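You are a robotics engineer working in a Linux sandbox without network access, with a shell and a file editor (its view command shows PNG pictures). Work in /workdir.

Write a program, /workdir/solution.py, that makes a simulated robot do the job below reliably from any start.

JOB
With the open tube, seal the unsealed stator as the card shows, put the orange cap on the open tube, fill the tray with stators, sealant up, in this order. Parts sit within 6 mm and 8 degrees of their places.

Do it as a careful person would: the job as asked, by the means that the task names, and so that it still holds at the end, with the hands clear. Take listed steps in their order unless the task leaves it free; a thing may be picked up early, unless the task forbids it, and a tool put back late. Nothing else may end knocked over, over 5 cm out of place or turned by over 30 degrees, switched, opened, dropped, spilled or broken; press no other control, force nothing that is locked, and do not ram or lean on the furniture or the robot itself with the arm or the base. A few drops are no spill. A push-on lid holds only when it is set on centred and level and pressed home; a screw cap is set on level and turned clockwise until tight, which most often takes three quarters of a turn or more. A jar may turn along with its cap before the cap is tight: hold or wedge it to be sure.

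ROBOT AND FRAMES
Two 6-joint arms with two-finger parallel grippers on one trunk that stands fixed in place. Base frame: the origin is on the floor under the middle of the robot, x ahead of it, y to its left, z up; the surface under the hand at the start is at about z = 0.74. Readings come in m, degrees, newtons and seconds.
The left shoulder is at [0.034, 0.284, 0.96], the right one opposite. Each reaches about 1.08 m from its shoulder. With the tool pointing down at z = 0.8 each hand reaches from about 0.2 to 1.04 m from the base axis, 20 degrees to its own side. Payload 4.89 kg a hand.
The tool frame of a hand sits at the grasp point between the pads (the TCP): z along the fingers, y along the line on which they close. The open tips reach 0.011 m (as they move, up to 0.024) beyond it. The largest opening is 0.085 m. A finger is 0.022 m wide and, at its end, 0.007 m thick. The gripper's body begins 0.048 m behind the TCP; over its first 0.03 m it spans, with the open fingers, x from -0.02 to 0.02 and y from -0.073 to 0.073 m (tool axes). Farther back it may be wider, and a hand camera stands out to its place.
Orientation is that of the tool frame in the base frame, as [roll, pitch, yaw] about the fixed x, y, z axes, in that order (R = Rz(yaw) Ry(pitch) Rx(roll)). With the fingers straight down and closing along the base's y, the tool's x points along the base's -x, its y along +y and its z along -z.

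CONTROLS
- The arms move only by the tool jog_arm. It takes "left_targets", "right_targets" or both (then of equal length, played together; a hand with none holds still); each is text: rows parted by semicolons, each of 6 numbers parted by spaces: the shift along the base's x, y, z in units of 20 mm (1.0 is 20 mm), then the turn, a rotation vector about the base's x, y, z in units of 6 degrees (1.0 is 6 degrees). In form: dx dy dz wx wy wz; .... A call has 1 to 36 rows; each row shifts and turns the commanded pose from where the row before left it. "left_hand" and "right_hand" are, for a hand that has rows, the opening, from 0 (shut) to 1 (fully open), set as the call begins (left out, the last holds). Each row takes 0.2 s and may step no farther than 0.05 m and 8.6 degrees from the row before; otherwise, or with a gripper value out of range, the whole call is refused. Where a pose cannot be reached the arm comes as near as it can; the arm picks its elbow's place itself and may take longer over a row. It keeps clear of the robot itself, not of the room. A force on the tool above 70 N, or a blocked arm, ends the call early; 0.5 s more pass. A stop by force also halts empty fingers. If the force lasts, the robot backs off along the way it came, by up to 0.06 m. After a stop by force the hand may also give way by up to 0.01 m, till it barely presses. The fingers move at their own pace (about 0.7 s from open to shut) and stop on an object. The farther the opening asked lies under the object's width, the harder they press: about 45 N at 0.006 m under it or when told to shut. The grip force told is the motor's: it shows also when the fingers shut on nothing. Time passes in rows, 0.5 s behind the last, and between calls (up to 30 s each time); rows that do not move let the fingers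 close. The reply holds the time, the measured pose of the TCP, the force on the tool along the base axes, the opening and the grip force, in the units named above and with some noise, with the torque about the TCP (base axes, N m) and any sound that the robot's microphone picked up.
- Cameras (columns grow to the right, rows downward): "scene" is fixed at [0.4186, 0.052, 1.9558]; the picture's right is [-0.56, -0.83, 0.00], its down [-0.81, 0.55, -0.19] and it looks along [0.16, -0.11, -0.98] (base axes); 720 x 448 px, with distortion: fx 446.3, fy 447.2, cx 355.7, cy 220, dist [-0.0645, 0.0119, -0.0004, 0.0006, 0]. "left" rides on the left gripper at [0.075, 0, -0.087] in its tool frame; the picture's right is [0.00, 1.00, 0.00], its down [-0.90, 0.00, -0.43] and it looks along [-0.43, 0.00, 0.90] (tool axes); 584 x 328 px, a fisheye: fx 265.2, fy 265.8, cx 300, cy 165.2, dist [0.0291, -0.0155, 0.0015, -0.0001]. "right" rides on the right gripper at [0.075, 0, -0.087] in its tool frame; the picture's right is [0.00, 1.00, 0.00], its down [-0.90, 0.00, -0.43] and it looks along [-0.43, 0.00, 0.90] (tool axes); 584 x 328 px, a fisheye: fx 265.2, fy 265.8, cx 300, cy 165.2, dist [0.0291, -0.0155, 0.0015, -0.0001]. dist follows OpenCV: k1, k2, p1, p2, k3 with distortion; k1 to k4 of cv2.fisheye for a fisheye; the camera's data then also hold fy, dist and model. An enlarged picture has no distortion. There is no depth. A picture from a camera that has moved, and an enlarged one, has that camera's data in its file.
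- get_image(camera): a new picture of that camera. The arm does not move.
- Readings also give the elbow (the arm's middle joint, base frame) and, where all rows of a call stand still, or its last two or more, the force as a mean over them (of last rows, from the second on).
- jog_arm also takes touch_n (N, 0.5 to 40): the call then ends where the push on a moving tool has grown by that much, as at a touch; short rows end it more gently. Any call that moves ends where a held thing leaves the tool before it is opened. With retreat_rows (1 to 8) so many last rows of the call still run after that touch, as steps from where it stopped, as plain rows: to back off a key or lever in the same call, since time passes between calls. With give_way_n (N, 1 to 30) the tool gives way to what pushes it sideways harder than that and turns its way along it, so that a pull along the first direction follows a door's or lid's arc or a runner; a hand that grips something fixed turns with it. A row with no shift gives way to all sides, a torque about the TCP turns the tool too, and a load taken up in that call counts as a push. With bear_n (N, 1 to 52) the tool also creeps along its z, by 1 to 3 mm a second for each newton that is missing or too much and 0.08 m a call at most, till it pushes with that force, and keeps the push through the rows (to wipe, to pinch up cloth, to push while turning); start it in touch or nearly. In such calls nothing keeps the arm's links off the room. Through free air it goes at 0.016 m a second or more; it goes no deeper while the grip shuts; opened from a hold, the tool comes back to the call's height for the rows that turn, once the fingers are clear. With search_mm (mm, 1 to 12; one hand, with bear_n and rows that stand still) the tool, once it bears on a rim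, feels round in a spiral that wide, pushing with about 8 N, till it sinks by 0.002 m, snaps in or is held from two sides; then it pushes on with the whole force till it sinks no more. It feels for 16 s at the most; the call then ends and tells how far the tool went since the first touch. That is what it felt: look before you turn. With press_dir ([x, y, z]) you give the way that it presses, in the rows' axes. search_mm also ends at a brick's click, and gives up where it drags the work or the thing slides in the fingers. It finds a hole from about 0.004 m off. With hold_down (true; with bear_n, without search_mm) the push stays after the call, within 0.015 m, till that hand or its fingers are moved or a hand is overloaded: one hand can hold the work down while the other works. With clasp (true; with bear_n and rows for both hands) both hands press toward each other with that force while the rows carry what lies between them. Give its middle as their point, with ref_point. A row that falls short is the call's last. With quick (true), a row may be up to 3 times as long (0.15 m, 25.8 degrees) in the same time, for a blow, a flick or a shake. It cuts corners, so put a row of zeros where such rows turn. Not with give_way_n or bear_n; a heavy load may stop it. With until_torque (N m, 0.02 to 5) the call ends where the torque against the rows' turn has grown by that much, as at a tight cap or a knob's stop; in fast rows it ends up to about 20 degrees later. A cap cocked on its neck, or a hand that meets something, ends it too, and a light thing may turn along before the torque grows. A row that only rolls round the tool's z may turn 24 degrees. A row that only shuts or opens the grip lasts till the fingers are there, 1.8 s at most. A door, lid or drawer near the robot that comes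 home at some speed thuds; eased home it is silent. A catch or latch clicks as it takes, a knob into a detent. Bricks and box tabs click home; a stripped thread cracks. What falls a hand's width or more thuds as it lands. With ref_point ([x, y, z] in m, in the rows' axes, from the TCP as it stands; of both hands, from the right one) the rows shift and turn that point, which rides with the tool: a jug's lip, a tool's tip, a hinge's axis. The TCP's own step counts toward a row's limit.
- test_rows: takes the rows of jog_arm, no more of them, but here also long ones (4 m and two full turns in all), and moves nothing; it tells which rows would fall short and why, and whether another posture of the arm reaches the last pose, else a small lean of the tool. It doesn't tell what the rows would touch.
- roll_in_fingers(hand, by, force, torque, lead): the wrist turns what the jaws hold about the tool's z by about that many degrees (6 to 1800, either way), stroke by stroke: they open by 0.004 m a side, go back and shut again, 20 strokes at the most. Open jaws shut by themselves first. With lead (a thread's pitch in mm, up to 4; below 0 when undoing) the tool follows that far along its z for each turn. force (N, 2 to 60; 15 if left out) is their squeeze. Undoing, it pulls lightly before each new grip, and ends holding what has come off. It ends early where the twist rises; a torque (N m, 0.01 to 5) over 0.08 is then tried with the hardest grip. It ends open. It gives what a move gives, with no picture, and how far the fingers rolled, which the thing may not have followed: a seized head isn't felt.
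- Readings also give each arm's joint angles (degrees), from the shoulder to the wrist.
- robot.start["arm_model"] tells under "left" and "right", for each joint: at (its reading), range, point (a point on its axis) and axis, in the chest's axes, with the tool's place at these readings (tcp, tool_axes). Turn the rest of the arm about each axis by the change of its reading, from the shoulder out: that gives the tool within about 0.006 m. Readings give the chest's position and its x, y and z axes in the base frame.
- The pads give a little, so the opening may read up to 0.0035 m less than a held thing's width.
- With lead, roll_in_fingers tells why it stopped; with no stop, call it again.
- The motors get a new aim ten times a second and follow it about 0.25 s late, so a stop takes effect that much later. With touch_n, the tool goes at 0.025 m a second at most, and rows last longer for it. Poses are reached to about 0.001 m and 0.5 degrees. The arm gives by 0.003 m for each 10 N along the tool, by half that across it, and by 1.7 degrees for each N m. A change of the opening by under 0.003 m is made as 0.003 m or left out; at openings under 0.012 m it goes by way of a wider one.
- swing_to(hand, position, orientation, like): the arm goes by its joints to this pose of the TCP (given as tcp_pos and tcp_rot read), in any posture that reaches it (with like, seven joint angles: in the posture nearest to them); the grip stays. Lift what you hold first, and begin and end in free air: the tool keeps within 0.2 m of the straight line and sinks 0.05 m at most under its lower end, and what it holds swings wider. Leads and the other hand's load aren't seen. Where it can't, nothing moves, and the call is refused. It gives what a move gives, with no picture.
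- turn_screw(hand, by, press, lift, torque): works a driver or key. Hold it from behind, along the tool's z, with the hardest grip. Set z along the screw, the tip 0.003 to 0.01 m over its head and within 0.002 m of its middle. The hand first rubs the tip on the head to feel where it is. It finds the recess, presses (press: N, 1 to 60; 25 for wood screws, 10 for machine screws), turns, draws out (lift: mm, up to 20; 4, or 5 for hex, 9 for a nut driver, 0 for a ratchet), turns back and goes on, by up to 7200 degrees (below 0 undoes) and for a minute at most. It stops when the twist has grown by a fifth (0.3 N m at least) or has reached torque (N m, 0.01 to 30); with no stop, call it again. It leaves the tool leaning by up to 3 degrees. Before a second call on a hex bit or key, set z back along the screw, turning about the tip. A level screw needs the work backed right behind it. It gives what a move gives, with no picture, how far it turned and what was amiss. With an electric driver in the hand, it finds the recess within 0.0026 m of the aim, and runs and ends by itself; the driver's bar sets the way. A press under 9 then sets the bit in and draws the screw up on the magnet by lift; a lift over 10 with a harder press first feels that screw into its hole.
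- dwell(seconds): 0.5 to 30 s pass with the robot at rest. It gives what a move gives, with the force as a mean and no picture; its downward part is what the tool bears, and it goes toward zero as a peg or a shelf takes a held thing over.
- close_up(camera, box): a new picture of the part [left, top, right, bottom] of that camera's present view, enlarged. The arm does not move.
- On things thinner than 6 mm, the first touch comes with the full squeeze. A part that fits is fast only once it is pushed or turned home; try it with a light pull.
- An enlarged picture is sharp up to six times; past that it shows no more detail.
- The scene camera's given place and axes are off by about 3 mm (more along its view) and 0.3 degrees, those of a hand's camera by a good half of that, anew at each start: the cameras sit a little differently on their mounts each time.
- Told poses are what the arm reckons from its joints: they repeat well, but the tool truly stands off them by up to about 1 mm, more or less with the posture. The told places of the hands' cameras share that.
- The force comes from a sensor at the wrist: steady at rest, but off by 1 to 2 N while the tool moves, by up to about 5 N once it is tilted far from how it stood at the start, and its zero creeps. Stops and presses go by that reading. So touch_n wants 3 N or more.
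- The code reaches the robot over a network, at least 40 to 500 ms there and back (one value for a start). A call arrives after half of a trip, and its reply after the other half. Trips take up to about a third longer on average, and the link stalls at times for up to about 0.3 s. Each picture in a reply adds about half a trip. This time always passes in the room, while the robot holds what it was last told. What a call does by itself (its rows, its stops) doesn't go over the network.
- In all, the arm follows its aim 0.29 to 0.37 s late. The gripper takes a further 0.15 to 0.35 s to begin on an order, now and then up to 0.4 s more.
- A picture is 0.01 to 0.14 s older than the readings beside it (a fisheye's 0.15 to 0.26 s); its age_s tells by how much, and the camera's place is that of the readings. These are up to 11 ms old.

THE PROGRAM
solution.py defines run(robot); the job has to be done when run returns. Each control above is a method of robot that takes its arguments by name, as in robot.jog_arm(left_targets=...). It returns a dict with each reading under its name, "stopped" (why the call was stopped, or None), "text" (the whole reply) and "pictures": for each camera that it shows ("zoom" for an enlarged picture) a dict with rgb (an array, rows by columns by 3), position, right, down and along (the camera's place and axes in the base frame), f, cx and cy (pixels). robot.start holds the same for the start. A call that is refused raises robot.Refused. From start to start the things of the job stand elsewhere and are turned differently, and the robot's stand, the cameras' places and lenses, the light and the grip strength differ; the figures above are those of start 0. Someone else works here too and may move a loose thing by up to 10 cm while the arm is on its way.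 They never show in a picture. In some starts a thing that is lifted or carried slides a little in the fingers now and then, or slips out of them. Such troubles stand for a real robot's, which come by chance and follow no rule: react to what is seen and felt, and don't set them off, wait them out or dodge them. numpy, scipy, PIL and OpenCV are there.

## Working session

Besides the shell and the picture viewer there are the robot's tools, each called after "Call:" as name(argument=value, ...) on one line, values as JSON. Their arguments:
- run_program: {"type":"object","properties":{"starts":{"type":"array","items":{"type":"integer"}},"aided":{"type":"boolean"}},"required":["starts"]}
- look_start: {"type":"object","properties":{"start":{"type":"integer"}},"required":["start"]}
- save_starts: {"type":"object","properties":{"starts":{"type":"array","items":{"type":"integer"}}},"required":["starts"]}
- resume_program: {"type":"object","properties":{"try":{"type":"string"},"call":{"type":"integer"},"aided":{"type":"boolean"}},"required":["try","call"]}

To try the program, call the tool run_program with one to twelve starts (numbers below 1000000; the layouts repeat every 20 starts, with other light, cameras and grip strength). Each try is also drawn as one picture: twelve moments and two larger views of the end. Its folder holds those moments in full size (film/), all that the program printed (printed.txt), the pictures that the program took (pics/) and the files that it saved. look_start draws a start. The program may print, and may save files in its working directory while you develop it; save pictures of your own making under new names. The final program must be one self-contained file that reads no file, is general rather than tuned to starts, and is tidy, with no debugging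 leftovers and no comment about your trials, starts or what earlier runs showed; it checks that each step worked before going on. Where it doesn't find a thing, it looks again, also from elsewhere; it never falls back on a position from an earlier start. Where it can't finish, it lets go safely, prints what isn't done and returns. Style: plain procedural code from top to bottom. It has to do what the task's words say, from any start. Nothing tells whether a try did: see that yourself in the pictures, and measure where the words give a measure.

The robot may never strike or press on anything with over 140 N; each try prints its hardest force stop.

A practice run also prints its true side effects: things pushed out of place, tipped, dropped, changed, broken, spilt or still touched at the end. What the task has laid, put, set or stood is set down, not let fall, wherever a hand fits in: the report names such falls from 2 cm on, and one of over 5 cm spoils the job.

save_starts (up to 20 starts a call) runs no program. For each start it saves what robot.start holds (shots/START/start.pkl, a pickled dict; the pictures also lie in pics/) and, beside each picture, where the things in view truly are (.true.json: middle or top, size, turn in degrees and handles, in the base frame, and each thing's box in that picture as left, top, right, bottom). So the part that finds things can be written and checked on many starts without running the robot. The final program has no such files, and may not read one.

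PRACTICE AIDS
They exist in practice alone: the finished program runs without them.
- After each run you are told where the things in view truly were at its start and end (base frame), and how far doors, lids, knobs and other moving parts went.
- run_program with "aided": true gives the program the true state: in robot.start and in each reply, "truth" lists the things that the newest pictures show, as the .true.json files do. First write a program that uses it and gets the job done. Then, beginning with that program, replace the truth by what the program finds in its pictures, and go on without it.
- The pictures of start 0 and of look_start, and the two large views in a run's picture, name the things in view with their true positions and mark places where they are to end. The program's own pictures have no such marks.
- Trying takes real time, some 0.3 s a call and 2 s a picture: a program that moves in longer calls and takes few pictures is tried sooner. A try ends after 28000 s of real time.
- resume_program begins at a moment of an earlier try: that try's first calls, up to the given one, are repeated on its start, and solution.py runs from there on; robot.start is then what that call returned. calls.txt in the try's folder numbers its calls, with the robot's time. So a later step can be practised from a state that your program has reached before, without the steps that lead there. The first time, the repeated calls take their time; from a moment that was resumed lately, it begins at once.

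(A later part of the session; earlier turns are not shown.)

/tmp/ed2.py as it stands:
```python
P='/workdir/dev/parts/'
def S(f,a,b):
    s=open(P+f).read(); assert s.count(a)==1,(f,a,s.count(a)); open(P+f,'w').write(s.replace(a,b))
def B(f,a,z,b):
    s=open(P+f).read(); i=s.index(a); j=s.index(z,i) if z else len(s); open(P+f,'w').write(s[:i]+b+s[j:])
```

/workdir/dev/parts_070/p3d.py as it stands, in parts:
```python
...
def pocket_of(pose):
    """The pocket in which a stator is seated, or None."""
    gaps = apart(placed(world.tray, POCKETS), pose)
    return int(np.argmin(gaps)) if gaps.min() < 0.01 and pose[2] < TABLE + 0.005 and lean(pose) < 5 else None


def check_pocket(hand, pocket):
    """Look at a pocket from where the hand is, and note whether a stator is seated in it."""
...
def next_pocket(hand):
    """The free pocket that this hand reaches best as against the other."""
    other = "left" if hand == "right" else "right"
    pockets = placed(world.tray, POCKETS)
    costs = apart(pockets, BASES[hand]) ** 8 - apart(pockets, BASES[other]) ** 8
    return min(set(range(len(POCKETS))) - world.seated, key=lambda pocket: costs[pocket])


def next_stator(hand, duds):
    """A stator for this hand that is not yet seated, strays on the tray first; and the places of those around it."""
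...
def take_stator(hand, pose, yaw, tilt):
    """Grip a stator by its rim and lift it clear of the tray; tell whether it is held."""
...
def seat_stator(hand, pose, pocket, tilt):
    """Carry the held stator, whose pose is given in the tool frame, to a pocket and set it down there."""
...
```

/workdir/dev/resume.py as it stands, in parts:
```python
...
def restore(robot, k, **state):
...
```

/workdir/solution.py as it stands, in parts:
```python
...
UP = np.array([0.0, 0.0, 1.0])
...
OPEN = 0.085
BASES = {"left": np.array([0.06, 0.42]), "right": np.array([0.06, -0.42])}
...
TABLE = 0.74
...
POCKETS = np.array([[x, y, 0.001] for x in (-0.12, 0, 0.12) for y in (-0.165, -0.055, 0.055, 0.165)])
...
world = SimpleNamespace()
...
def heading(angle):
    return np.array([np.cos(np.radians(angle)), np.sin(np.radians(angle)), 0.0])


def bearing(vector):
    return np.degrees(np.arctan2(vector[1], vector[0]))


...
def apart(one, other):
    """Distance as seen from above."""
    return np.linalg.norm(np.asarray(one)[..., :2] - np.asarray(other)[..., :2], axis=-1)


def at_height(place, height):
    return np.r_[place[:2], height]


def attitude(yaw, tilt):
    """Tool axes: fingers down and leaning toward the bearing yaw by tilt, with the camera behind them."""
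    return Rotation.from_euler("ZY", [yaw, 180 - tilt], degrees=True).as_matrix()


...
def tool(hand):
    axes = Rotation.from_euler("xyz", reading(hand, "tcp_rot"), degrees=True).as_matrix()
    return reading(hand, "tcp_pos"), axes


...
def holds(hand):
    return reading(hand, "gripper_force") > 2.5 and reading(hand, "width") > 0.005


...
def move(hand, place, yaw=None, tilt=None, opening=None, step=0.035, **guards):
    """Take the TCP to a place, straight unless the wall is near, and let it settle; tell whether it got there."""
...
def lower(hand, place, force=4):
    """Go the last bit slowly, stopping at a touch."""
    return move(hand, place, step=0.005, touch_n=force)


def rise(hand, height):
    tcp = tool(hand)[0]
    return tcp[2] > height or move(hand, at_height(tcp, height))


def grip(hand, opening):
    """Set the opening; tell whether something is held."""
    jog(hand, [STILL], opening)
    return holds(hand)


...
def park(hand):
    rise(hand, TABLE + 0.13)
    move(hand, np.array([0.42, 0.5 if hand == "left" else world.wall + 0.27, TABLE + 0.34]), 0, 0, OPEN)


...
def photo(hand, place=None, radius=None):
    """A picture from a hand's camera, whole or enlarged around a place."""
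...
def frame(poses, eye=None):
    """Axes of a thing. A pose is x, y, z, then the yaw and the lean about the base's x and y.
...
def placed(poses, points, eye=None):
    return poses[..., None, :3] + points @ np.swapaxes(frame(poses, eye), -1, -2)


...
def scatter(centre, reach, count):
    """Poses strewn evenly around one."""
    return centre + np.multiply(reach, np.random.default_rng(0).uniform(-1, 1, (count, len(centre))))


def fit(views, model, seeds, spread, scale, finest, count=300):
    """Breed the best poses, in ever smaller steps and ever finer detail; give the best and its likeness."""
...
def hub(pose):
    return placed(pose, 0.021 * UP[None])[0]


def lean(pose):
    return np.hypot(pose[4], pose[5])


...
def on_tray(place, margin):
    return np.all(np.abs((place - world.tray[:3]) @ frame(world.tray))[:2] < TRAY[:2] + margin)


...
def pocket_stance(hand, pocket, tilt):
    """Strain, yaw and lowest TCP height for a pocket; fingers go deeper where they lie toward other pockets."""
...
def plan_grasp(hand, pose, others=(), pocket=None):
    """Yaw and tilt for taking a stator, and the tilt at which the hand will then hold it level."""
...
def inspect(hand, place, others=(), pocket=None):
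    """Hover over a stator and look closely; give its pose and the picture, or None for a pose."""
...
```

```bash
cd /workdir; for f in runs/070*/log.txt; do echo $f; grep -B6 "take_stator False" $f | cut -c1-200 | grep -v "pocket_of\|plan_grasp"; done
```

```text
runs/070_start124/log.txt
runs/070_start125/log.txt
 656.8 #405   > take_stator (left,[  0.7012   0.4255   0.74   167.9818   0.       0.    ],0,0)
 659.3 #406    move l [0.7012 0.4255 0.798 ] [0. 0.] err [ 0.5 -0.7 -0.2] F[-0.5 -0.3  0.6] w0.0836 g0.0
 661.7 #407    move l [0.7012 0.4255 0.77  ] [0. 0.] err [-0.4  0.4  0.1] F[-0.7 -0.4  0.8] w0.0836 g0.1
 662.8 #408    grip l 0.0720 w0.0724 g0.1
 662.8 #408   < take_stator False
runs/070_start126/log.txt
 585.5 #382   > take_stator (left,[  0.5567   0.4632   0.74   -25.6489   0.       0.    ],0,0)
 587.9 #383    move l [0.5567 0.4632 0.798 ] [-0. -0.] err [-0.1 -0.  -0.2] F[ 0.2 -0.4  0.8] w0.0832 g0.0
 590.2 #384    move l [0.5567 0.4632 0.77  ] [-0. -0.] err [ 0.3 -0.6  0.6] F[ 0.  -0.7  0.6] w0.0832 g0.1
 591.7 #385    grip l 0.0720 w0.0784 g34.6
 592.9 #386    NOTE ['stopped in row 4 (left hand): the held thing left the tool; the commanded pose is now the measured one']
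 592.9 #386    move l [0.557  0.4628 0.817 ] [0. 0.] err [-0.1 -0.1 -0.5] F[0.2 0.3 1. ] w0.0725 g0.0 FAIL
 592.9 #386   < take_stator False
--
 855.0 #535   > take_stator (right,[  0.3751  -0.4719   0.74   -45.3304   0.       0.    ],0,0)
 857.5 #536    move r [ 0.3751 -0.4719  0.798 ] [-0.  0.] err [-0.2  0.1  0. ] F[ 0.1  1.1 -0.2] w0.0837 g0.1
 859.5 #537    NOTE ['stopped in row 7 (right hand): the force on the tool changed by as much as was asked; the commanded pose now l']
 859.5 #537    move r [ 0.3751 -0.4719  0.77  ] [-0.  0.] err [ 0.1 -0.4  2.9] F[-0.1  1.8  1. ] w0.0837 g0.3 FAIL
 860.8 #538    grip r 0.0720 w0.0736 g2.5
 860.8 #538   < take_stator False
runs/070_start127/log.txt
 598.6 #393   > take_stator (left,[0.4931 0.1569 0.74   4.8729 0.     0.    ],-30,0)
 601.4 #394    move l [0.4931 0.1569 0.798 ] [-30.   0.] err [ 0.2  0.3 -0.5] F[-0.7  0.2 -0.1] w0.0847 g0.0
 603.7 #395    move l [0.4931 0.1569 0.77  ] [-30.   0.] err [ 0.1 -0.6  0.3] F[-0.2  0.7 -0.1] w0.0847 g0.1
 605.0 #396    grip l 0.0720 w0.0719 g0.1
 605.0 #396   < take_stator False
runs/070_start128/log.txt
 545.5 #338   > take_stator (left,[  0.8026   0.3706   0.74   156.4658   0.       0.    ],0,0)
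 548.1 #339    move l [0.8026 0.3706 0.798 ] [-0.  0.] err [ 0.  -0.4 -0.1] F[-0.4 -0.6  0.3] w0.0836 g0.2
 550.5 #340    move l [0.8026 0.3706 0.77  ] [-0.  0.] err [-0.6  0.3 -0.7] F[ 0.  -0.4  0.2] w0.0836 g0.1
 552.2 #341    grip l 0.0720 w0.0728 g0.0
 552.2 #341   < take_stator False
--
 679.8 #411   > take_stator (left,[  0.5354   0.5316   0.74   176.8946   0.       0.    ],0,0)
 682.6 #412    move l [0.5354 0.5316 0.798 ] [0. 0.] err [ 0.1  0.  -0.6] F[0.1 0.  0.6] w0.0830 g0.0
 684.9 #413    move l [0.5354 0.5316 0.77  ] [0. 0.] err [ 0.1 -0.3  0.2] F[-0.2  0.1  0.4] w0.0830 g0.0
 686.5 #414    grip l 0.0720 w0.0792 g41.1
 687.5 #415    NOTE ['stopped in row 3 (left hand): the held thing left the tool; the commanded pose is now the measured one']
 687.5 #415    move l [0.5357 0.5314 0.817 ] [0. 0.] err [-0.3 -0.5 -1.6] F[-0.2 -0.5  0.1] w0.0694 g0.1 FAIL
 687.5 #415   < take_stator False
runs/070_start129/log.txt
 599.3 #380   > take_stator (left,[0.6118 0.236  0.74   6.3263 0.     0.    ],0,0)
 602.0 #381    move l [0.6118 0.236  0.798 ] [-0. -0.] err [-0.6 -0.2  0.8] F[0.3 0.1 1.4] w0.0832 g0.1
 604.3 #382    move l [0.6118 0.236  0.77  ] [-0. -0.] err [ 0.4  0.4 -0.3] F[-0.3  0.7  0.5] w0.0832 g0.0
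 605.4 #383    grip l 0.0720 w0.0720 g0.0
 605.4 #383   < take_stator False
runs/070_start130/log.txt
runs/070_start131/log.txt
```

```bash
cd /workdir; cat > /tmp/e1.py <<'EOF'
exec(open('/tmp/ed2.py').read())
B('p3d.py','def next_pocket(hand):','def next_stator','''def next_pocket(hand, places):
    """The free pocket that this hand reaches best as against the other; last of all one that a stator may cover."""
    other = "left" if hand == "right" else "right"
    pockets = placed(world.tray, POCKETS)
    costs = apart(pockets, BASES[hand]) ** 8 - apart(pockets, BASES[other]) ** 8
    costs += 10 * (apart(pockets, places[0]) < 0.03) + 100 * sum(apart(pockets, place) < 0.07 for place in places[1:])
    return min(set(range(len(POCKETS))) - world.seated, key=lambda pocket: costs[pocket])


''')
S('p3d.py','return place, [other for other in sure if apart(other, place) > 0.05]','return place, [other for other in sure + strays if apart(other, place) > 0.025]')
B('p3d.py','def seat_stator','def fill_tray','''def seat_stator(hand, pose, pocket, tilt):
    """Carry the held stator, whose pose is given in the tool frame, to a pocket and set it down there."""
    centre, across = pose
    target = placed(world.tray, POCKETS)[pocket]
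    for _ in range(4):
        _, yaw, lowest = pocket_stance(hand, pocket, tilt)
        height = max(tool(hand)[0][2], TABLE + 0.077)
        if not move(hand, at_height(target - attitude(yaw, tilt) @ centre, height), yaw, tilt):
            return
        tcp, axes = tool(hand)
        guess = np.r_[tcp + axes @ centre - 0.021 * UP, bearing(axes @ across), 0, 0]
        view = photo(hand, hub(guess), 0.06)
        found, score = fit([view], stator_model, scatter(guess, [0.008, 0.008, 0.005, 15, 15, 15], 5000),
                           [0.001, 0.001, 0.002, 3, 3, 3], 0.002, 0.0003, 600)
        found = found if score > 0.42 else guess
        centre = (hub(found) - tcp) @ axes
        if lean(found) < 8:
            seated = tcp + target - found[:3]
            move(hand, seated + 0.04 * UP)
            lower(hand, at_height(seated, max(lowest, seated[2] + 0.002)))
            if holds(hand) and tool(hand)[0][2] < seated[2] + 0.017:
                grip(hand, 0.083)
                rise(hand, TABLE + 0.13)
                check_pocket(hand, pocket)
            return
        tilt += np.degrees(np.arcsin(frame(found)[:, 2] @ heading(yaw)))


def set_down(hand, spot):
    """Put whatever the hand still holds on the bench at a spot, and open the fingers."""
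    if holds(hand) and rise(hand, TABLE + 0.077) and move(hand, at_height(spot, tool(hand)[0][2])):
        lower(hand, at_height(spot, TABLE + 0.025), 3)
    grip(hand, OPEN)


def fill_with(hand):
    """Seat every stator that this hand can find."""
    duds, vacant = [], world.cap
    for _ in range(20):
        place, others = next_stator(hand, duds) if len(world.seated) < len(POCKETS) else (None, [])
        if place is None:
            break
        pocket = next_pocket(hand, [place, *others])
        pose, _ = inspect(hand, place, others, pocket)
        if pose is None:
            duds.append(place)
        elif pocket_of(pose) is not None:
            duds.append(place)
            world.seated.add(pocket_of(pose))
        else:
            yaw, tilt, level = plan_grasp(hand, pose, others, pocket)
            if take_stator(hand, pose, yaw, tilt):
                vacant = vacant if on_tray(pose[:3], 0.05) else pose
                seat_stator(hand, (0.009 * UP, frame(pose)[:, 0] @ attitude(yaw, tilt)), pocket, level)
            if pocket not in world.seated:
                world.seated -= set(np.flatnonzero(apart(placed(world.tray, POCKETS), tool(hand)[0]) < 0.1))
                set_down(hand, vacant)
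    park(hand)


''')
EOF
python3 /tmp/e1.py; dev/build.sh dev/trace.py; python3 -c "import ast;ast.parse(open('solution.py').read())"; cat dev/resume.py; sed -n 1,12p runs/070_start124/calls.txt; sed -n 540,548p runs/070_start124/calls.txt | cut -c1-150
```

```text
1258 solution.py

# ---- dev resume helper
import pickle as _pk
def restore(robot, k, **state):
    st = _pk.load(open(f'/workdir/shots/{k}/start.pkl', 'rb'))
    world.robot, world.readings, world.lens = robot, st, {}
    for hand in BASES:
        view, (tcp, axes) = develop(st["pictures"][hand]), tool(hand)
        world.lens[hand] = dict(view, position=(view["position"] - tcp) @ axes, axes=axes.T @ view["axes"])
    world.mount_error = {h: np.zeros(3) for h in BASES}
    world.readings = robot.dwell(seconds=0.5)
    for n, v in state.items(): setattr(world, n, v)
1 3.1 s jog_arm
2 5.6 s jog_arm
3 5.7 s get_image
4 7.7 s jog_arm
5 7.7 s get_image
6 10.3 s jog_arm
7 10.4 s get_image
8 13.0 s jog_arm
9 13.1 s close_up
10 17.6 s jog_arm
11 17.7 s close_up
12 22.4 s jog_arm
540 917.1 s jog_arm
541 919.0 s jog_arm
542 920.5 s jog_arm
543 923.5 s jog_arm
544 924.6 s jog_arm
545 926.1 s jog_arm
546 928.6 s jog_arm
547 928.7 s get_image
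548 932.0 s jog_arm
```

Call:
save_starts(starts=[124])

```text
shots/124: start.pkl, pics/000_scene.true.json, pics/000_right.true.json, pics/000_left.true.json
```

```bash
cd /workdir; grep -n "spot_wall\|< take_cap\|< find_cap" runs/070_start124/log.txt | cut -c1-200; grep "> seat_stator" runs/070_start124/log.txt | cut -c1-120; cat dev/x_seal.py | head -30; cat dev/build.sh
```

```text
1:   0.0 #0 < spot_wall (-0.6982,0.1126)
692: 584.7 #359    < find_cap ([ 0.4368 -0.2849  0.75  ],[-0. -0. -1.])
697: 595.1 #363   < take_cap (90,0,[0.0002 0.0002 0.0353])
 658.1 #398   > seat_stator (left,([0.    0.    0.009],[-0.2152 -0.9766  0.    ]),11,0)
 683.3 #413   > seat_stator (left,([0.    0.    0.009],[ 0.8369  0.5473 -0.    ]),7,0)
 703.3 #424   > seat_stator (left,([0.    0.    0.009],[-0.8575  0.5145  0.    ]),7,0)
 732.3 #439   > seat_stator (left,([0.    0.    0.009],[ 0.9979 -0.0642 -0.    ]),3,0)
 760.1 #454   > seat_stator (left,([0.    0.    0.009],[-0.3148 -0.9492  0.    ]),2,0)
 791.4 #471   > seat_stator (left,([0.    0.    0.009],[ 0.688   0.7257 -0.    ]),6,0)
 820.5 #488   > seat_stator (left,([0.    0.    0.009],[-0.4245 -0.9054  0.    ]),10,0)
 867.1 #512   > seat_stator (right,([0.    0.    0.009],[-0.7178  0.6962  0.    ]),8,0)
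 892.2 #527   > seat_stator (right,([0.    0.    0.009],[ 0.6819  0.7314 -0.    ]),4,0)
 920.5 #542   > seat_stator (right,([0.    0.    0.009],[ 0.0091  1.     -0.    ]),9,0)
 951.2 #559   > seat_stator (right,([0.    0.    0.009],[-0.2694  0.9621 -0.0427]),8,-9)

_pause = pause
def pause(s):
    _pause(s); _log('TIP %s' % nozzle()[:3])
def cap_tube(): pass
def fill_tray(): pass
#!/bin/sh
cd /workdir; cat dev/parts/p1.py dev/parts/p2?.py dev/parts/p3?.py "$@" > solution.py; python3 -c "import ast;ast.parse(open('solution.py').read())"; wc -l solution.py
```

```bash
cd /workdir; cat > dev/x_124.py <<'EOF'

def get_bearings(robot):
    restore(robot, 124, wall=-0.6982, tray=np.array([0.66,-0.0822,0.74,0,0,0]), cap=np.array([0.4368,-0.2849,0.75]),
            seated={11,7,3,2,6,10})
    world.mount_error = {'left': np.array([ 0.0007, -0.0004, -0.0007]), 'right': np.array([-0.0013,  0.0014,  0.001 ])}
def seal_stator(): pass
def cap_tube(): pass
def fill_tray0():
    pass
_fw = fill_with
_first = [True]
def fill_with(hand):
    if hand == 'left' and _first[0]:
        _first[0] = False; return
    _fw(hand)
EOF
dev/build.sh dev/resume.py dev/x_124.py dev/trace.py
```

```text
1285 solution.py
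```

Call:
resume_program(try="070_start124", call=544)

```text
start 124: the program ran to its end; ended at 1087 s after 94 calls; force stops 0; side effects: none; picture: runs/072_start124/film.png
truly, at the start (base frame, m): open tube middle [0.406, 0.021, 0.75], turned -80.0 degrees; unsealed stator middle [0.412, -0.129, 0.753], turned -4.0 degrees; taped stator middle [0.424, 0.23, 0.753], turned 31.0 degrees; taped stator middle [0.651, 0.259, 0.753], turned -77.0 degrees; taped stator middle [0.786, 0.262, 0.753], turned 147.0 degrees; taped stator middle [0.384, 0.366, 0.753], turned -65.0 degrees; taped stator middle [0.567, 0.458, 0.753], turned -71.0 degrees; taped stator middle [0.712, 0.387, 0.753], turned -176.0 degrees; taped stator middle [0.415, -0.373, 0.753], turned 91.0 degrees; taped stator middle [0.557, -0.397, 0.753], turned 44.0 degrees; taped stator middle [0.752, -0.432, 0.753], turned 133.0 degrees; taped stator middle [0.466, -0.537, 0.753], turned 126.0 degrees; taped stator middle [0.628, -0.544, 0.753], turned -159.0 degrees; orange cap middle [0.436, -0.285, 0.76], turned -84.0 degrees; batch stator tray middle [0.66, -0.08, 0.758], turned 0.0 degrees
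truly, at the end (base frame, m): open tube middle [0.406, 0.025, 0.75], turned -80.0 degrees; taped stator middle [0.54, -0.248, 0.754], turned -144.0 degrees; unsealed stator middle [0.539, -0.138, 0.754], turned -4.0 degrees; taped stator middle [0.66, 0.084, 0.754], turned -59.0 degrees; taped stator middle [0.781, 0.083, 0.754], turned -78.0 degrees; taped stator middle [0.66, -0.03, 0.754], turned 134.0 degrees; taped stator middle [0.78, -0.029, 0.754], turned -65.0 degrees; taped stator middle [0.54, -0.027, 0.754], turned -71.0 degrees; taped stator middle [0.542, 0.082, 0.754], turned -176.0 degrees; taped stator middle [0.78, -0.137, 0.754], turned 76.0 degrees; taped stator middle [0.779, -0.249, 0.754], turned 45.0 degrees; taped stator middle [0.66, -0.247, 0.754], turned -136.0 degrees; taped stator middle [0.661, -0.137, 0.754], turned 126.0 degrees; yellow plug middle [0.385, 0.58, 0.746], turned 90.0 degrees; green plug middle [0.45, 0.59, 0.746], turned 90.0 degrees; white plug middle [0.515, 0.58, 0.746], turned 90.0 degrees
```

```bash
cd /workdir; dev/build.sh dev/trace.py; rm -rf dev/parts_073; cp -r dev/parts dev/parts_073
```

```text
1258 solution.py
```

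Call:
run_program(starts=[132,133,134,135,136,137,138,139,140,141,142,143])

```text
start 132: the program ran to its end; ended at 1023 s after 599 calls; force stops 0; side effects: none; picture: runs/073_start132/film.png
truly, at the start (base frame, m): open tube middle [0.426, 0.008, 0.75], turned -89.0 degrees; unsealed stator middle [0.433, -0.204, 0.753], turned -146.0 degrees; taped stator middle [0.462, 0.21, 0.753], turned -66.0 degrees; taped stator middle [0.594, 0.183, 0.753], turned -100.0 degrees; taped stator middle [0.827, 0.177, 0.753], turned 31.0 degrees; taped stator middle [0.457, 0.391, 0.753], turned -16.0 degrees; taped stator middle [0.6, 0.323, 0.753], turned -106.0 degrees; taped stator middle [0.885, 0.314, 0.753], turned -88.0 degrees; taped stator middle [0.471, -0.491, 0.753], turned 171.0 degrees; taped stator middle [0.588, -0.482, 0.753], turned 18.0 degrees; taped stator middle [0.727, -0.421, 0.753], turned -7.0 degrees; taped stator middle [0.453, -0.638, 0.753], turned -162.0 degrees; taped stator middle [0.692, -0.609, 0.753], turned 164.0 degrees; orange cap middle [0.409, -0.299, 0.76], turned -93.0 degrees; batch stator tray middle [0.71, -0.13, 0.758], turned 0.0 degrees
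truly, at the end (base frame, m): open tube middle [0.425, 0.011, 0.75], turned -89.0 degrees; taped stator middle [0.588, -0.298, 0.754], turned 103.0 degrees; unsealed stator middle [0.829, -0.075, 0.754], turned -146.0 degrees; taped stator middle [0.71, 0.033, 0.754], turned -157.0 degrees; taped stator middle [0.827, 0.035, 0.754], turned -99.0 degrees; taped stator middle [0.588, -0.186, 0.754], turned 31.0 degrees; taped stator middle [0.708, -0.077, 0.754], turned -15.0 degrees; taped stator middle [0.589, 0.035, 0.754], turned -105.0 degrees; taped stator middle [0.588, -0.075, 0.754], turned -89.0 degrees; taped stator middle [0.829, -0.185, 0.754], turned 171.0 degrees; taped stator middle [0.71, -0.296, 0.754], turned 109.0 degrees; taped stator middle [0.829, -0.296, 0.754], turned 23.0 degrees; taped stator middle [0.711, -0.185, 0.754], turned -161.0 degrees; yellow plug middle [0.435, 0.53, 0.746], turned 90.0 degrees; green plug middle [0.5, 0.54, 0.746], turned 90.0 degrees; white plug middle [0.565, 0.53, 0.746], turned 90.0 degrees

start 133: the program ran to its end; ended at 1178 s after 594 calls; force stops 0; side effects: none; picture: runs/073_start133/film.png
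truly, at the start (base frame, m): open tube middle [0.43, 0.095, 0.75], turned -91.0 degrees; unsealed stator middle [0.446, -0.094, 0.753], turned -39.0 degrees; taped stator middle [0.454, 0.278, 0.753], turned -150.0 degrees; taped stator middle [0.637, 0.293, 0.753], turned -74.0 degrees; taped stator middle [0.766, 0.28, 0.753], turned -153.0 degrees; taped stator middle [0.437, 0.476, 0.753], turned 117.0 degrees; taped stator middle [0.59, 0.484, 0.753], turned -113.0 degrees; taped stator middle [0.766, 0.415, 0.753], turned -48.0 degrees; taped stator middle [0.48, -0.34, 0.753], turned 17.0 degrees; taped stator middle [0.608, -0.35, 0.753], turned 11.0 degrees; taped stator middle [0.799, -0.408, 0.753], turned 158.0 degrees; taped stator middle [0.466, -0.514, 0.753], turned -116.0 degrees; taped stator middle [0.625, -0.5, 0.753], turned 54.0 degrees; batch stator tray middle [0.71, -0.03, 0.758], turned 0.0 degrees; orange cap middle [0.4, -0.211, 0.76], turned -95.0 degrees; sealing card middle [1.021, -0.027, 0.873], turned -91.0 degrees
truly, at the end (base frame, m): open tube middle [0.431, 0.098, 0.75], turned -91.0 degrees; taped stator middle [0.588, -0.197, 0.754], turned 17.0 degrees; unsealed stator middle [0.59, -0.086, 0.754], turned -39.0 degrees; taped stator middle [0.709, 0.02, 0.754], turned -150.0 degrees; taped stator middle [0.708, 0.13, 0.754], turned -162.0 degrees; taped stator middle [0.83, 0.133, 0.754], turned -152.0 degrees; taped stator middle [0.589, 0.02, 0.754], turned 118.0 degrees; taped stator middle [0.83, 0.021, 0.754], turned -113.0 degrees; taped stator middle [0.589, 0.131, 0.754], turned -49.0 degrees; taped stator middle [0.829, -0.197, 0.754], turned 9.0 degrees; taped stator middle [0.711, -0.196, 0.754], turned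 -112.0 degrees; taped stator middle [0.71, -0.086, 0.754], turned -115.0 degrees; taped stator middle [0.83, -0.087, 0.754], turned -7.0 degrees; yellow plug middle [0.435, 0.63, 0.746], turned 90.0 degrees; green plug middle [0.5, 0.64, 0.746], turned 90.0 degrees; white plug middle [0.565, 0.63, 0.746], turned 90.0 degrees

start 134: the program ran to its end; ended at 1061 s after 564 calls; force stops 0; side effects: none; picture: runs/073_start134/film.png
truly, at the start (base frame, m): open tube middle [0.401, 0.059, 0.75], turned -86.0 degrees; unsealed stator middle [0.385, -0.12, 0.753], turned 84.0 degrees; taped stator middle [0.429, 0.274, 0.753], turned 126.0 degrees; taped stator middle [0.59, 0.21, 0.753], turned -89.0 degrees; taped stator middle [0.687, 0.206, 0.753], turned 0.0 degrees; taped stator middle [0.441, 0.467, 0.753], turned 171.0 degrees; taped stator middle [0.558, 0.356, 0.753], turned -59.0 degrees; taped stator middle [0.7, 0.415, 0.753], turned 47.0 degrees; taped stator middle [0.389, -0.415, 0.753], turned -173.0 degrees; taped stator middle [0.587, -0.382, 0.753], turned 31.0 degrees; taped stator middle [0.785, -0.398, 0.753], turned 170.0 degrees; taped stator middle [0.414, -0.554, 0.753], turned -43.0 degrees; taped stator middle [0.657, -0.579, 0.753], turned -75.0 degrees; orange cap middle [0.399, -0.248, 0.76], turned -90.0 degrees; batch stator tray middle [0.66, -0.08, 0.758], turned 0.0 degrees; white plug middle [0.515, 0.58, 0.746], turned 90.0 degrees
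truly, at the end (base frame, m): open tube middle [0.402, 0.063, 0.75], turned -86.0 degrees; unsealed stator middle [0.542, -0.245, 0.754], turned 83.0 degrees; taped stator middle [0.539, -0.03, 0.754], turned 126.0 degrees; taped stator middle [0.66, 0.083, 0.754], turned -148.0 degrees; taped stator middle [0.779, 0.078, 0.754], turned 47.0 degrees; taped stator middle [0.779, -0.03, 0.754], turned 170.0 degrees; taped stator middle [0.539, 0.081, 0.754], turned -58.0 degrees; taped stator middle [0.659, -0.03, 0.754], turned 47.0 degrees; taped stator middle [0.662, -0.137, 0.754], turned -173.0 degrees; taped stator middle [0.781, -0.247, 0.754], turned 31.0 degrees; taped stator middle [0.541, -0.136, 0.754], turned 169.0 degrees; taped stator middle [0.781, -0.136, 0.754], turned -42.0 degrees; taped stator middle [0.662, -0.248, 0.754], turned -76.0 degrees; yellow plug middle [0.385, 0.58, 0.746], turned 90.0 degrees; green plug middle [0.45, 0.59, 0.746], turned 90.0 degrees; white plug middle [0.515, 0.58, 0.746], turned 90.0 degrees

start 135: the program ran to its end; ended at 1136 s after 578 calls; force stops 0; side effects: none; picture: runs/073_start135/film.png
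truly, at the start (base frame, m): open tube middle [0.457, 0.067, 0.75], turned -82.0 degrees; unsealed stator middle [0.461, -0.132, 0.753], turned 179.0 degrees; taped stator middle [0.489, 0.246, 0.753], turned -10.0 degrees; taped stator middle [0.6, 0.215, 0.753], turned -88.0 degrees; taped stator middle [0.869, 0.251, 0.753], turned -71.0 degrees; taped stator middle [0.471, 0.416, 0.753], turned -163.0 degrees; taped stator middle [0.636, 0.439, 0.753], turned 149.0 degrees; taped stator middle [0.785, 0.41, 0.753], turned -114.0 degrees; taped stator middle [0.404, -0.43, 0.753], turned -54.0 degrees; taped stator middle [0.66, -0.378, 0.753], turned -173.0 degrees; taped stator middle [0.725, -0.524, 0.753], turned -81.0 degrees; taped stator middle [0.412, -0.545, 0.753], turned -2.0 degrees; taped stator middle [0.607, -0.521, 0.753], turned -135.0 degrees; orange cap middle [0.475, -0.24, 0.76], turned -86.0 degrees; batch stator tray middle [0.71, -0.08, 0.758], turned 0.0 degrees
truly, at the end (base frame, m): open tube middle [0.457, 0.068, 0.75], turned -82.0 degrees; unsealed stator middle [0.591, -0.246, 0.754], turned 179.0 degrees; taped stator middle [0.711, 0.086, 0.754], turned -100.0 degrees; taped stator middle [0.828, 0.085, 0.754], turned -87.0 degrees; taped stator middle [0.831, -0.023, 0.754], turned -71.0 degrees; taped stator middle [0.591, -0.025, 0.754], turned -163.0 degrees; taped stator middle [0.712, -0.025, 0.754], turned 150.0 degrees; taped stator middle [0.59, 0.085, 0.754], turned -113.0 degrees; taped stator middle [0.71, -0.135, 0.754], turned -55.0 degrees; taped stator middle [0.833, -0.245, 0.754], turned -171.0 degrees; taped stator middle [0.711, -0.246, 0.754], turned 10.0 degrees; taped stator middle [0.59, -0.137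, 0.754], turned -2.0 degrees; taped stator middle [0.831, -0.134, 0.754], turned -135.0 degrees; yellow plug middle [0.435, 0.58, 0.746], turned 90.0 degrees; green plug middle [0.5, 0.59, 0.746], turned 90.0 degrees; white plug middle [0.565, 0.58, 0.746], turned 90.0 degrees

start 136: the program ran to its end; ended at 1339 s after 726 calls; force stops 0; side effects: none; picture: runs/073_start136/film.png
truly, at the start (base frame, m): open tube middle [0.431, 0.009, 0.75], turned -88.0 degrees; unsealed stator middle [0.392, -0.171, 0.753], turned 87.0 degrees; taped stator middle [0.404, 0.177, 0.753], turned 107.0 degrees; taped stator middle [0.608, 0.188, 0.753], turned -145.0 degrees; taped stator middle [0.811, 0.195, 0.753], turned 154.0 degrees; taped stator middle [0.408, 0.346, 0.753], turned -159.0 degrees; taped stator middle [0.567, 0.338, 0.753], turned -91.0 degrees; taped stator middle [0.676, 0.37, 0.753], turned 154.0 degrees; taped stator middle [0.453, -0.438, 0.753], turned -174.0 degrees; taped stator middle [0.585, -0.456, 0.753], turned 98.0 degrees; taped stator middle [0.727, -0.485, 0.753], turned 89.0 degrees; taped stator middle [0.396, -0.592, 0.753], turned -42.0 degrees; taped stator middle [0.585, -0.59, 0.753], turned -150.0 degrees; orange cap middle [0.42, -0.298, 0.76], turned -92.0 degrees; batch stator tray middle [0.66, -0.13, 0.758], turned 0.0 degrees
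truly, at the end (base frame, m): open tube middle [0.425, 0.011, 0.75], turned -88.0 degrees; taped stator middle [0.545, -0.295, 0.754], turned -150.0 degrees; unsealed stator middle [0.665, -0.184, 0.754], turned 87.0 degrees; taped stator middle [0.664, -0.077, 0.754], turned 108.0 degrees; taped stator middle [0.783, 0.036, 0.754], turned -145.0 degrees; taped stator middle [0.546, -0.187, 0.754], turned 155.0 degrees; taped stator middle [0.544, -0.077, 0.754], turned -158.0 degrees; taped stator middle [0.662, 0.034, 0.754], turned 179.0 degrees; taped stator middle [0.544, 0.033, 0.754], turned 155.0 degrees; taped stator middle [0.786, -0.183, 0.754], turned -173.0 degrees; taped stator middle [0.785, -0.293, 0.754], turned 101.0 degrees; taped stator middle [0.664, -0.294, 0.754], turned 179.0 degrees; taped stator middle [0.784, -0.072, 0.754], turned -42.0 degrees; yellow plug middle [0.385, 0.53, 0.746], turned 90.0 degrees; green plug middle [0.45, 0.54, 0.746], turned 90.0 degrees; white plug middle [0.515, 0.53, 0.746], turned 90.0 degrees

start 137: the program ran to its end; ended at 1144 s after 689 calls; force stops 0; side effects: none; picture: runs/073_start137/film.png
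truly, at the start (base frame, m): open tube middle [0.437, 0.172, 0.75], turned -84.0 degrees; unsealed stator middle [0.436, 0.004, 0.753], turned -18.0 degrees; taped stator middle [0.451, 0.345, 0.753], turned 137.0 degrees; taped stator middle [0.658, 0.316, 0.753], turned -82.0 degrees; taped stator middle [0.848, 0.336, 0.753], turned -28.0 degrees; taped stator middle [0.454, 0.496, 0.753], turned -71.0 degrees; taped stator middle [0.614, 0.478, 0.753], turned -30.0 degrees; taped stator middle [0.737, 0.521, 0.753], turned 76.0 degrees; taped stator middle [0.758, -0.31, 0.753], turned 52.0 degrees; taped stator middle [0.606, -0.294, 0.753], turned -56.0 degrees; taped stator middle [0.596, -0.465, 0.753], turned 108.0 degrees; taped stator middle [0.484, -0.476, 0.753], turned -173.0 degrees; taped stator middle [0.455, -0.233, 0.753], turned -102.0 degrees; orange cap middle [0.448, -0.135, 0.76], turned -88.0 degrees; batch stator tray middle [0.71, 0.02, 0.758], turned 0.0 degrees
truly, at the end (base frame, m): open tube middle [0.436, 0.174, 0.75], turned -84.0 degrees; taped stator middle [0.591, -0.15, 0.754], turned 99.0 degrees; unsealed stator middle [0.711, -0.038, 0.754], turned -18.0 degrees; taped stator middle [0.71, 0.071, 0.754], turned 137.0 degrees; taped stator middle [0.828, 0.183, 0.754], turned -79.0 degrees; taped stator middle [0.589, 0.07, 0.754], turned 37.0 degrees; taped stator middle [0.591, 0.18, 0.754], turned -66.0 degrees; taped stator middle [0.709, 0.18, 0.754], turned -119.0 degrees; taped stator middle [0.831, 0.07, 0.754], turned 75.0 degrees; taped stator middle [0.711, -0.15, 0.754], turned 143.0 degrees; taped stator middle [0.83, -0.147, 0.754], turned -56.0 degrees; taped stator middle [0.831, -0.038, 0.754], turned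 168.0 degrees; taped stator middle [0.59, -0.038, 0.754], turned -103.0 degrees; yellow plug middle [0.435, 0.68, 0.746], turned 90.0 degrees; green plug middle [0.5, 0.69, 0.746], turned 90.0 degrees; white plug middle [0.565, 0.68, 0.746], turned 90.0 degrees

start 138: the program ran to its end; ended at 1040 s after 567 calls; force stops 0; side effects: none; picture: runs/073_start138/film.png
truly, at the start (base frame, m): open tube middle [0.479, -0.047, 0.75], turned -79.0 degrees; unsealed stator middle [0.484, -0.21, 0.753], turned 2.0 degrees; taped stator middle [0.481, 0.118, 0.753], turned 177.0 degrees; taped stator middle [0.588, 0.111, 0.753], turned -95.0 degrees; taped stator middle [0.881, 0.123, 0.753], turned -32.0 degrees; taped stator middle [0.566, 0.34, 0.753], turned 45.0 degrees; taped stator middle [0.706, 0.218, 0.753], turned 154.0 degrees; taped stator middle [0.952, 0.251, 0.753], turned 143.0 degrees; taped stator middle [0.531, -0.509, 0.753], turned -120.0 degrees; taped stator middle [0.653, -0.507, 0.753], turned 8.0 degrees; taped stator middle [0.776, -0.487, 0.753], turned 138.0 degrees; taped stator middle [0.518, -0.658, 0.753], turned -65.0 degrees; taped stator middle [0.719, -0.649, 0.753], turned -155.0 degrees; orange cap middle [0.513, -0.353, 0.76], turned -83.0 degrees; white plug middle [0.615, 0.48, 0.746], turned 90.0 degrees; batch stator tray middle [0.76, -0.18, 0.758], turned 0.0 degrees
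truly, at the end (base frame, m): open tube middle [0.478, -0.045, 0.75], turned -79.0 degrees; taped stator middle [0.639, -0.348, 0.754], turned -155.0 degrees; unsealed stator middle [0.875, -0.126, 0.754], turned 3.0 degrees; taped stator middle [0.876, -0.021, 0.754], turned 178.0 degrees; taped stator middle [0.636, -0.018, 0.754], turned -68.0 degrees; taped stator middle [0.754, -0.129, 0.754], turned -32.0 degrees; taped stator middle [0.634, -0.129, 0.754], turned 46.0 degrees; taped stator middle [0.756, -0.019, 0.754], turned 65.0 degrees; taped stator middle [0.635, -0.241, 0.754], turned 143.0 degrees; taped stator middle [0.877, -0.237, 0.754], turned -120.0 degrees; taped stator middle [0.758, -0.349, 0.754], turned 99.0 degrees; taped stator middle [0.878, -0.347, 0.754], turned 139.0 degrees; taped stator middle [0.758, -0.237, 0.754], turned -64.0 degrees; yellow plug middle [0.485, 0.48, 0.746], turned 90.0 degrees; green plug middle [0.55, 0.49, 0.746], turned 90.0 degrees; white plug middle [0.615, 0.48, 0.746], turned 90.0 degrees

start 139: the program ran to its end; ended at 1092 s after 605 calls; force stops 0; side effects: none; picture: runs/073_start139/film.png
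truly, at the start (base frame, m): open tube middle [0.422, 0.09, 0.75], turned -83.0 degrees; unsealed stator middle [0.395, -0.102, 0.753], turned 30.0 degrees; taped stator middle [0.415, 0.3, 0.753], turned -53.0 degrees; taped stator middle [0.53, 0.276, 0.753], turned -88.0 degrees; taped stator middle [0.649, 0.275, 0.753], turned 66.0 degrees; taped stator middle [0.414, 0.46, 0.753], turned -156.0 degrees; taped stator middle [0.555, 0.39, 0.753], turned -35.0 degrees; taped stator middle [0.686, 0.441, 0.753], turned 48.0 degrees; taped stator middle [0.387, -0.32, 0.753], turned 73.0 degrees; taped stator middle [0.564, -0.337, 0.753], turned 22.0 degrees; taped stator middle [0.789, -0.371, 0.753], turned -34.0 degrees; taped stator middle [0.43, -0.488, 0.753], turned -63.0 degrees; taped stator middle [0.606, -0.493, 0.753], turned 33.0 degrees; batch stator tray middle [0.66, -0.03, 0.758], turned 0.0 degrees; orange cap middle [0.438, -0.218, 0.76], turned -87.0 degrees; sealing card middle [0.984, -0.03, 0.873], turned -90.0 degrees
truly, at the end (base frame, m): open tube middle [0.422, 0.093, 0.75], turned -82.0 degrees; taped stator middle [0.539, -0.196, 0.754], turned -64.0 degrees; unsealed stator middle [0.659, -0.088, 0.754], turned 30.0 degrees; taped stator middle [0.538, 0.022, 0.754], turned -54.0 degrees; taped stator middle [0.661, 0.134, 0.754], turned -178.0 degrees; taped stator middle [0.781, 0.131, 0.754], turned 81.0 degrees; taped stator middle [0.662, 0.021, 0.754], turned -156.0 degrees; taped stator middle [0.54, 0.133, 0.754], turned -34.0 degrees; taped stator middle [0.782, 0.02, 0.754], turned 49.0 degrees; taped stator middle [0.539, -0.087, 0.754], turned 72.0 degrees; taped stator middle [0.779, -0.199, 0.754], turned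 23.0 degrees; taped stator middle [0.659, -0.198, 0.754], turned 56.0 degrees; taped stator middle [0.779, -0.088, 0.754], turned -42.0 degrees; yellow plug middle [0.385, 0.63, 0.746], turned 90.0 degrees; green plug middle [0.45, 0.64, 0.746], turned 90.0 degrees; white plug middle [0.515, 0.63, 0.746], turned 90.0 degrees

start 140: the program ran to its end; ended at 1012 s after 630 calls; force stops 0; side effects: none; picture: runs/073_start140/film.png
truly, at the start (base frame, m): open tube middle [0.429, -0.012, 0.75], turned -92.0 degrees; unsealed stator middle [0.441, -0.189, 0.753], turned -22.0 degrees; taped stator middle [0.517, 0.164, 0.753], turned 3.0 degrees; taped stator middle [0.658, 0.178, 0.753], turned -105.0 degrees; taped stator middle [0.843, 0.174, 0.753], turned 89.0 degrees; taped stator middle [0.452, 0.286, 0.753], turned -117.0 degrees; taped stator middle [0.585, 0.366, 0.753], turned -1.0 degrees; taped stator middle [0.854, 0.331, 0.753], turned 65.0 degrees; taped stator middle [0.455, -0.439, 0.753], turned -119.0 degrees; taped stator middle [0.648, -0.455, 0.753], turned 0.0 degrees; taped stator middle [0.778, -0.485, 0.753], turned -63.0 degrees; taped stator middle [0.442, -0.596, 0.753], turned -85.0 degrees; taped stator middle [0.601, -0.616, 0.753], turned 15.0 degrees; orange cap middle [0.396, -0.318, 0.76], turned -96.0 degrees; batch stator tray middle [0.71, -0.13, 0.758], turned 0.0 degrees
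truly, at the end (base frame, m): open tube middle [0.428, -0.011, 0.75], turned -92.0 degrees; taped stator middle [0.588, -0.295, 0.754], turned -85.0 degrees; unsealed stator middle [0.711, -0.183, 0.754], turned -23.0 degrees; taped stator middle [0.712, 0.034, 0.754], turned -87.0 degrees; taped stator middle [0.828, 0.035, 0.754], turned -104.0 degrees; taped stator middle [0.589, -0.185, 0.754], turned 89.0 degrees; taped stator middle [0.709, -0.076, 0.754], turned -108.0 degrees; taped stator middle [0.589, -0.077, 0.754], turned 0.0 degrees; taped stator middle [0.592, 0.033, 0.754], turned 66.0 degrees; taped stator middle [0.83, -0.073, 0.754], turned -122.0 degrees; taped stator middle [0.829, -0.295, 0.754], turned -1.0 degrees; taped stator middle [0.707, -0.295, 0.754], turned 23.0 degrees; taped stator middle [0.829, -0.184, 0.754], turned 31.0 degrees; yellow plug middle [0.435, 0.53, 0.746], turned 90.0 degrees; green plug middle [0.5, 0.54, 0.746], turned 90.0 degrees; white plug middle [0.565, 0.53, 0.746], turned 90.0 degrees

start 141: the program ran to its end; ended at 1109 s after 633 calls; force stops 0; side effects: none; picture: runs/073_start141/film.png
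truly, at the start (base frame, m): open tube middle [0.486, -0.065, 0.75], turned -94.0 degrees; unsealed stator middle [0.505, -0.228, 0.753], turned 15.0 degrees; taped stator middle [0.537, 0.23, 0.753], turned 122.0 degrees; taped stator middle [0.676, 0.222, 0.753], turned -34.0 degrees; taped stator middle [0.852, 0.21, 0.753], turned -102.0 degrees; taped stator middle [0.517, 0.378, 0.753], turned 165.0 degrees; taped stator middle [0.692, 0.348, 0.753], turned -158.0 degrees; taped stator middle [0.889, 0.347, 0.753], turned -132.0 degrees; taped stator middle [0.501, -0.477, 0.753], turned 72.0 degrees; taped stator middle [0.645, -0.477, 0.753], turned 12.0 degrees; taped stator middle [0.94, -0.445, 0.753], turned 48.0 degrees; taped stator middle [0.547, -0.606, 0.753], turned 45.0 degrees; taped stator middle [0.76, -0.589, 0.753], turned 72.0 degrees; orange cap middle [0.442, -0.369, 0.76], turned -98.0 degrees; batch stator tray middle [0.76, -0.13, 0.758], turned 0.0 degrees
truly, at the end (base frame, m): open tube middle [0.485, -0.061, 0.75], turned -94.0 degrees; unsealed stator middle [0.639, -0.297, 0.754], turned 13.0 degrees; taped stator middle [0.756, 0.034, 0.754], turned 34.0 degrees; taped stator middle [0.876, 0.035, 0.754], turned -30.0 degrees; taped stator middle [0.636, -0.186, 0.754], turned -102.0 degrees; taped stator middle [0.757, -0.076, 0.754], turned 166.0 degrees; taped stator middle [0.638, 0.033, 0.754], turned -157.0 degrees; taped stator middle [0.638, -0.076, 0.754], turned -132.0 degrees; taped stator middle [0.76, -0.187, 0.754], turned 73.0 degrees; taped stator middle [0.878, -0.296, 0.754], turned 23.0 degrees; taped stator middle [0.878, -0.076, 0.754], turned 49.0 degrees; taped stator middle [0.878, -0.186, 0.754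], turned 45.0 degrees; taped stator middle [0.76, -0.296, 0.754], turned -169.0 degrees; yellow plug middle [0.485, 0.53, 0.746], turned 90.0 degrees; green plug middle [0.55, 0.54, 0.746], turned 90.0 degrees; white plug middle [0.615, 0.53, 0.746], turned 90.0 degrees

start 142: the program ran to its end; ended at 1095 s after 617 calls; force stops 0; side effects: none; picture: runs/073_start142/film.png
truly, at the start (base frame, m): open tube middle [0.455, 0.099, 0.75], turned -82.0 degrees; unsealed stator middle [0.449, -0.102, 0.753], turned 65.0 degrees; taped stator middle [0.491, 0.265, 0.753], turned 5.0 degrees; taped stator middle [0.603, 0.311, 0.753], turned -101.0 degrees; taped stator middle [0.744, 0.267, 0.753], turned -111.0 degrees; taped stator middle [0.456, 0.432, 0.753], turned 130.0 degrees; taped stator middle [0.672, 0.47, 0.753], turned -30.0 degrees; taped stator middle [0.93, 0.38, 0.753], turned 22.0 degrees; taped stator middle [0.449, -0.309, 0.753], turned -85.0 degrees; taped stator middle [0.607, -0.37, 0.753], turned 26.0 degrees; taped stator middle [0.816, -0.365, 0.753], turned -165.0 degrees; taped stator middle [0.486, -0.439, 0.753], turned 22.0 degrees; taped stator middle [0.624, -0.548, 0.753], turned -73.0 degrees; orange cap middle [0.476, -0.208, 0.76], turned -86.0 degrees; batch stator tray middle [0.71, -0.03, 0.758], turned 0.0 degrees; white plug middle [0.565, 0.63, 0.746], turned 90.0 degrees
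truly, at the end (base frame, m): open tube middle [0.453, 0.101, 0.75], turned -82.0 degrees; taped stator middle [0.589, -0.194, 0.754], turned -163.0 degrees; unsealed stator middle [0.708, -0.086, 0.754], turned 65.0 degrees; taped stator middle [0.71, 0.134, 0.754], turned -86.0 degrees; taped stator middle [0.83, 0.132, 0.754], turned -100.0 degrees; taped stator middle [0.591, 0.133, 0.754], turned -114.0 degrees; taped stator middle [0.71, 0.021, 0.754], turned 129.0 degrees; taped stator middle [0.829, 0.021, 0.754], turned -29.0 degrees; taped stator middle [0.59, 0.022, 0.754], turned 22.0 degrees; taped stator middle [0.589, -0.086, 0.754], turned -85.0 degrees; taped stator middle [0.829, -0.196, 0.754], turned 25.0 degrees; taped stator middle [0.709, -0.194, 0.754], turned -76.0 degrees; taped stator middle [0.832, -0.087, 0.754], turned 22.0 degrees; yellow plug middle [0.435, 0.63, 0.746], turned 90.0 degrees; green plug middle [0.5, 0.64, 0.746], turned 90.0 degrees; white plug middle [0.565, 0.63, 0.746], turned 90.0 degrees

start 143: the program ran to its end; ended at 992 s after 577 calls; force stops 0; side effects: none; picture: runs/073_start143/film.png
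truly, at the start (base frame, m): open tube middle [0.496, 0.051, 0.75], turned -80.0 degrees; unsealed stator middle [0.487, -0.155, 0.753], turned -94.0 degrees; taped stator middle [0.517, 0.279, 0.753], turned 64.0 degrees; taped stator middle [0.644, 0.216, 0.753], turned -84.0 degrees; taped stator middle [0.906, 0.233, 0.753], turned 61.0 degrees; taped stator middle [0.615, 0.486, 0.753], turned -20.0 degrees; taped stator middle [0.662, 0.336, 0.753], turned -40.0 degrees; taped stator middle [0.855, 0.406, 0.753], turned 88.0 degrees; taped stator middle [0.625, -0.418, 0.753], turned 130.0 degrees; taped stator middle [0.811, -0.385, 0.753], turned 104.0 degrees; taped stator middle [0.838, -0.536, 0.753], turned -93.0 degrees; taped stator middle [0.495, -0.599, 0.753], turned -95.0 degrees; taped stator middle [0.668, -0.544, 0.753], turned -112.0 degrees; orange cap middle [0.525, -0.256, 0.76], turned -84.0 degrees; batch stator tray middle [0.76, -0.08, 0.758], turned 0.0 degrees; white plug middle [0.615, 0.58, 0.746], turned 90.0 degrees
truly, at the end (base frame, m): open tube middle [0.494, 0.054, 0.75], turned -80.0 degrees; taped stator middle [0.637, -0.247, 0.754], turned 171.0 degrees; unsealed stator middle [0.637, -0.136, 0.754], turned -93.0 degrees; taped stator middle [0.641, 0.084, 0.754], turned 64.0 degrees; taped stator middle [0.879, 0.083, 0.754], turned -81.0 degrees; taped stator middle [0.878, -0.029, 0.754], turned 60.0 degrees; taped stator middle [0.759, -0.028, 0.754], turned -21.0 degrees; taped stator middle [0.761, 0.085, 0.754], turned -130.0 degrees; taped stator middle [0.638, -0.026, 0.754], turned 88.0 degrees; taped stator middle [0.758, -0.247, 0.754], turned -141.0 degrees; taped stator middle [0.876, -0.249, 0.754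], turned 104.0 degrees; taped stator middle [0.879, -0.136, 0.754], turned -33.0 degrees; taped stator middle [0.757, -0.136, 0.754], turned -51.0 degrees; yellow plug middle [0.485, 0.58, 0.746], turned 90.0 degrees; green plug middle [0.55, 0.59, 0.746], turned 90.0 degrees; white plug middle [0.615, 0.58, 0.746], turned 90.0 degrees
```

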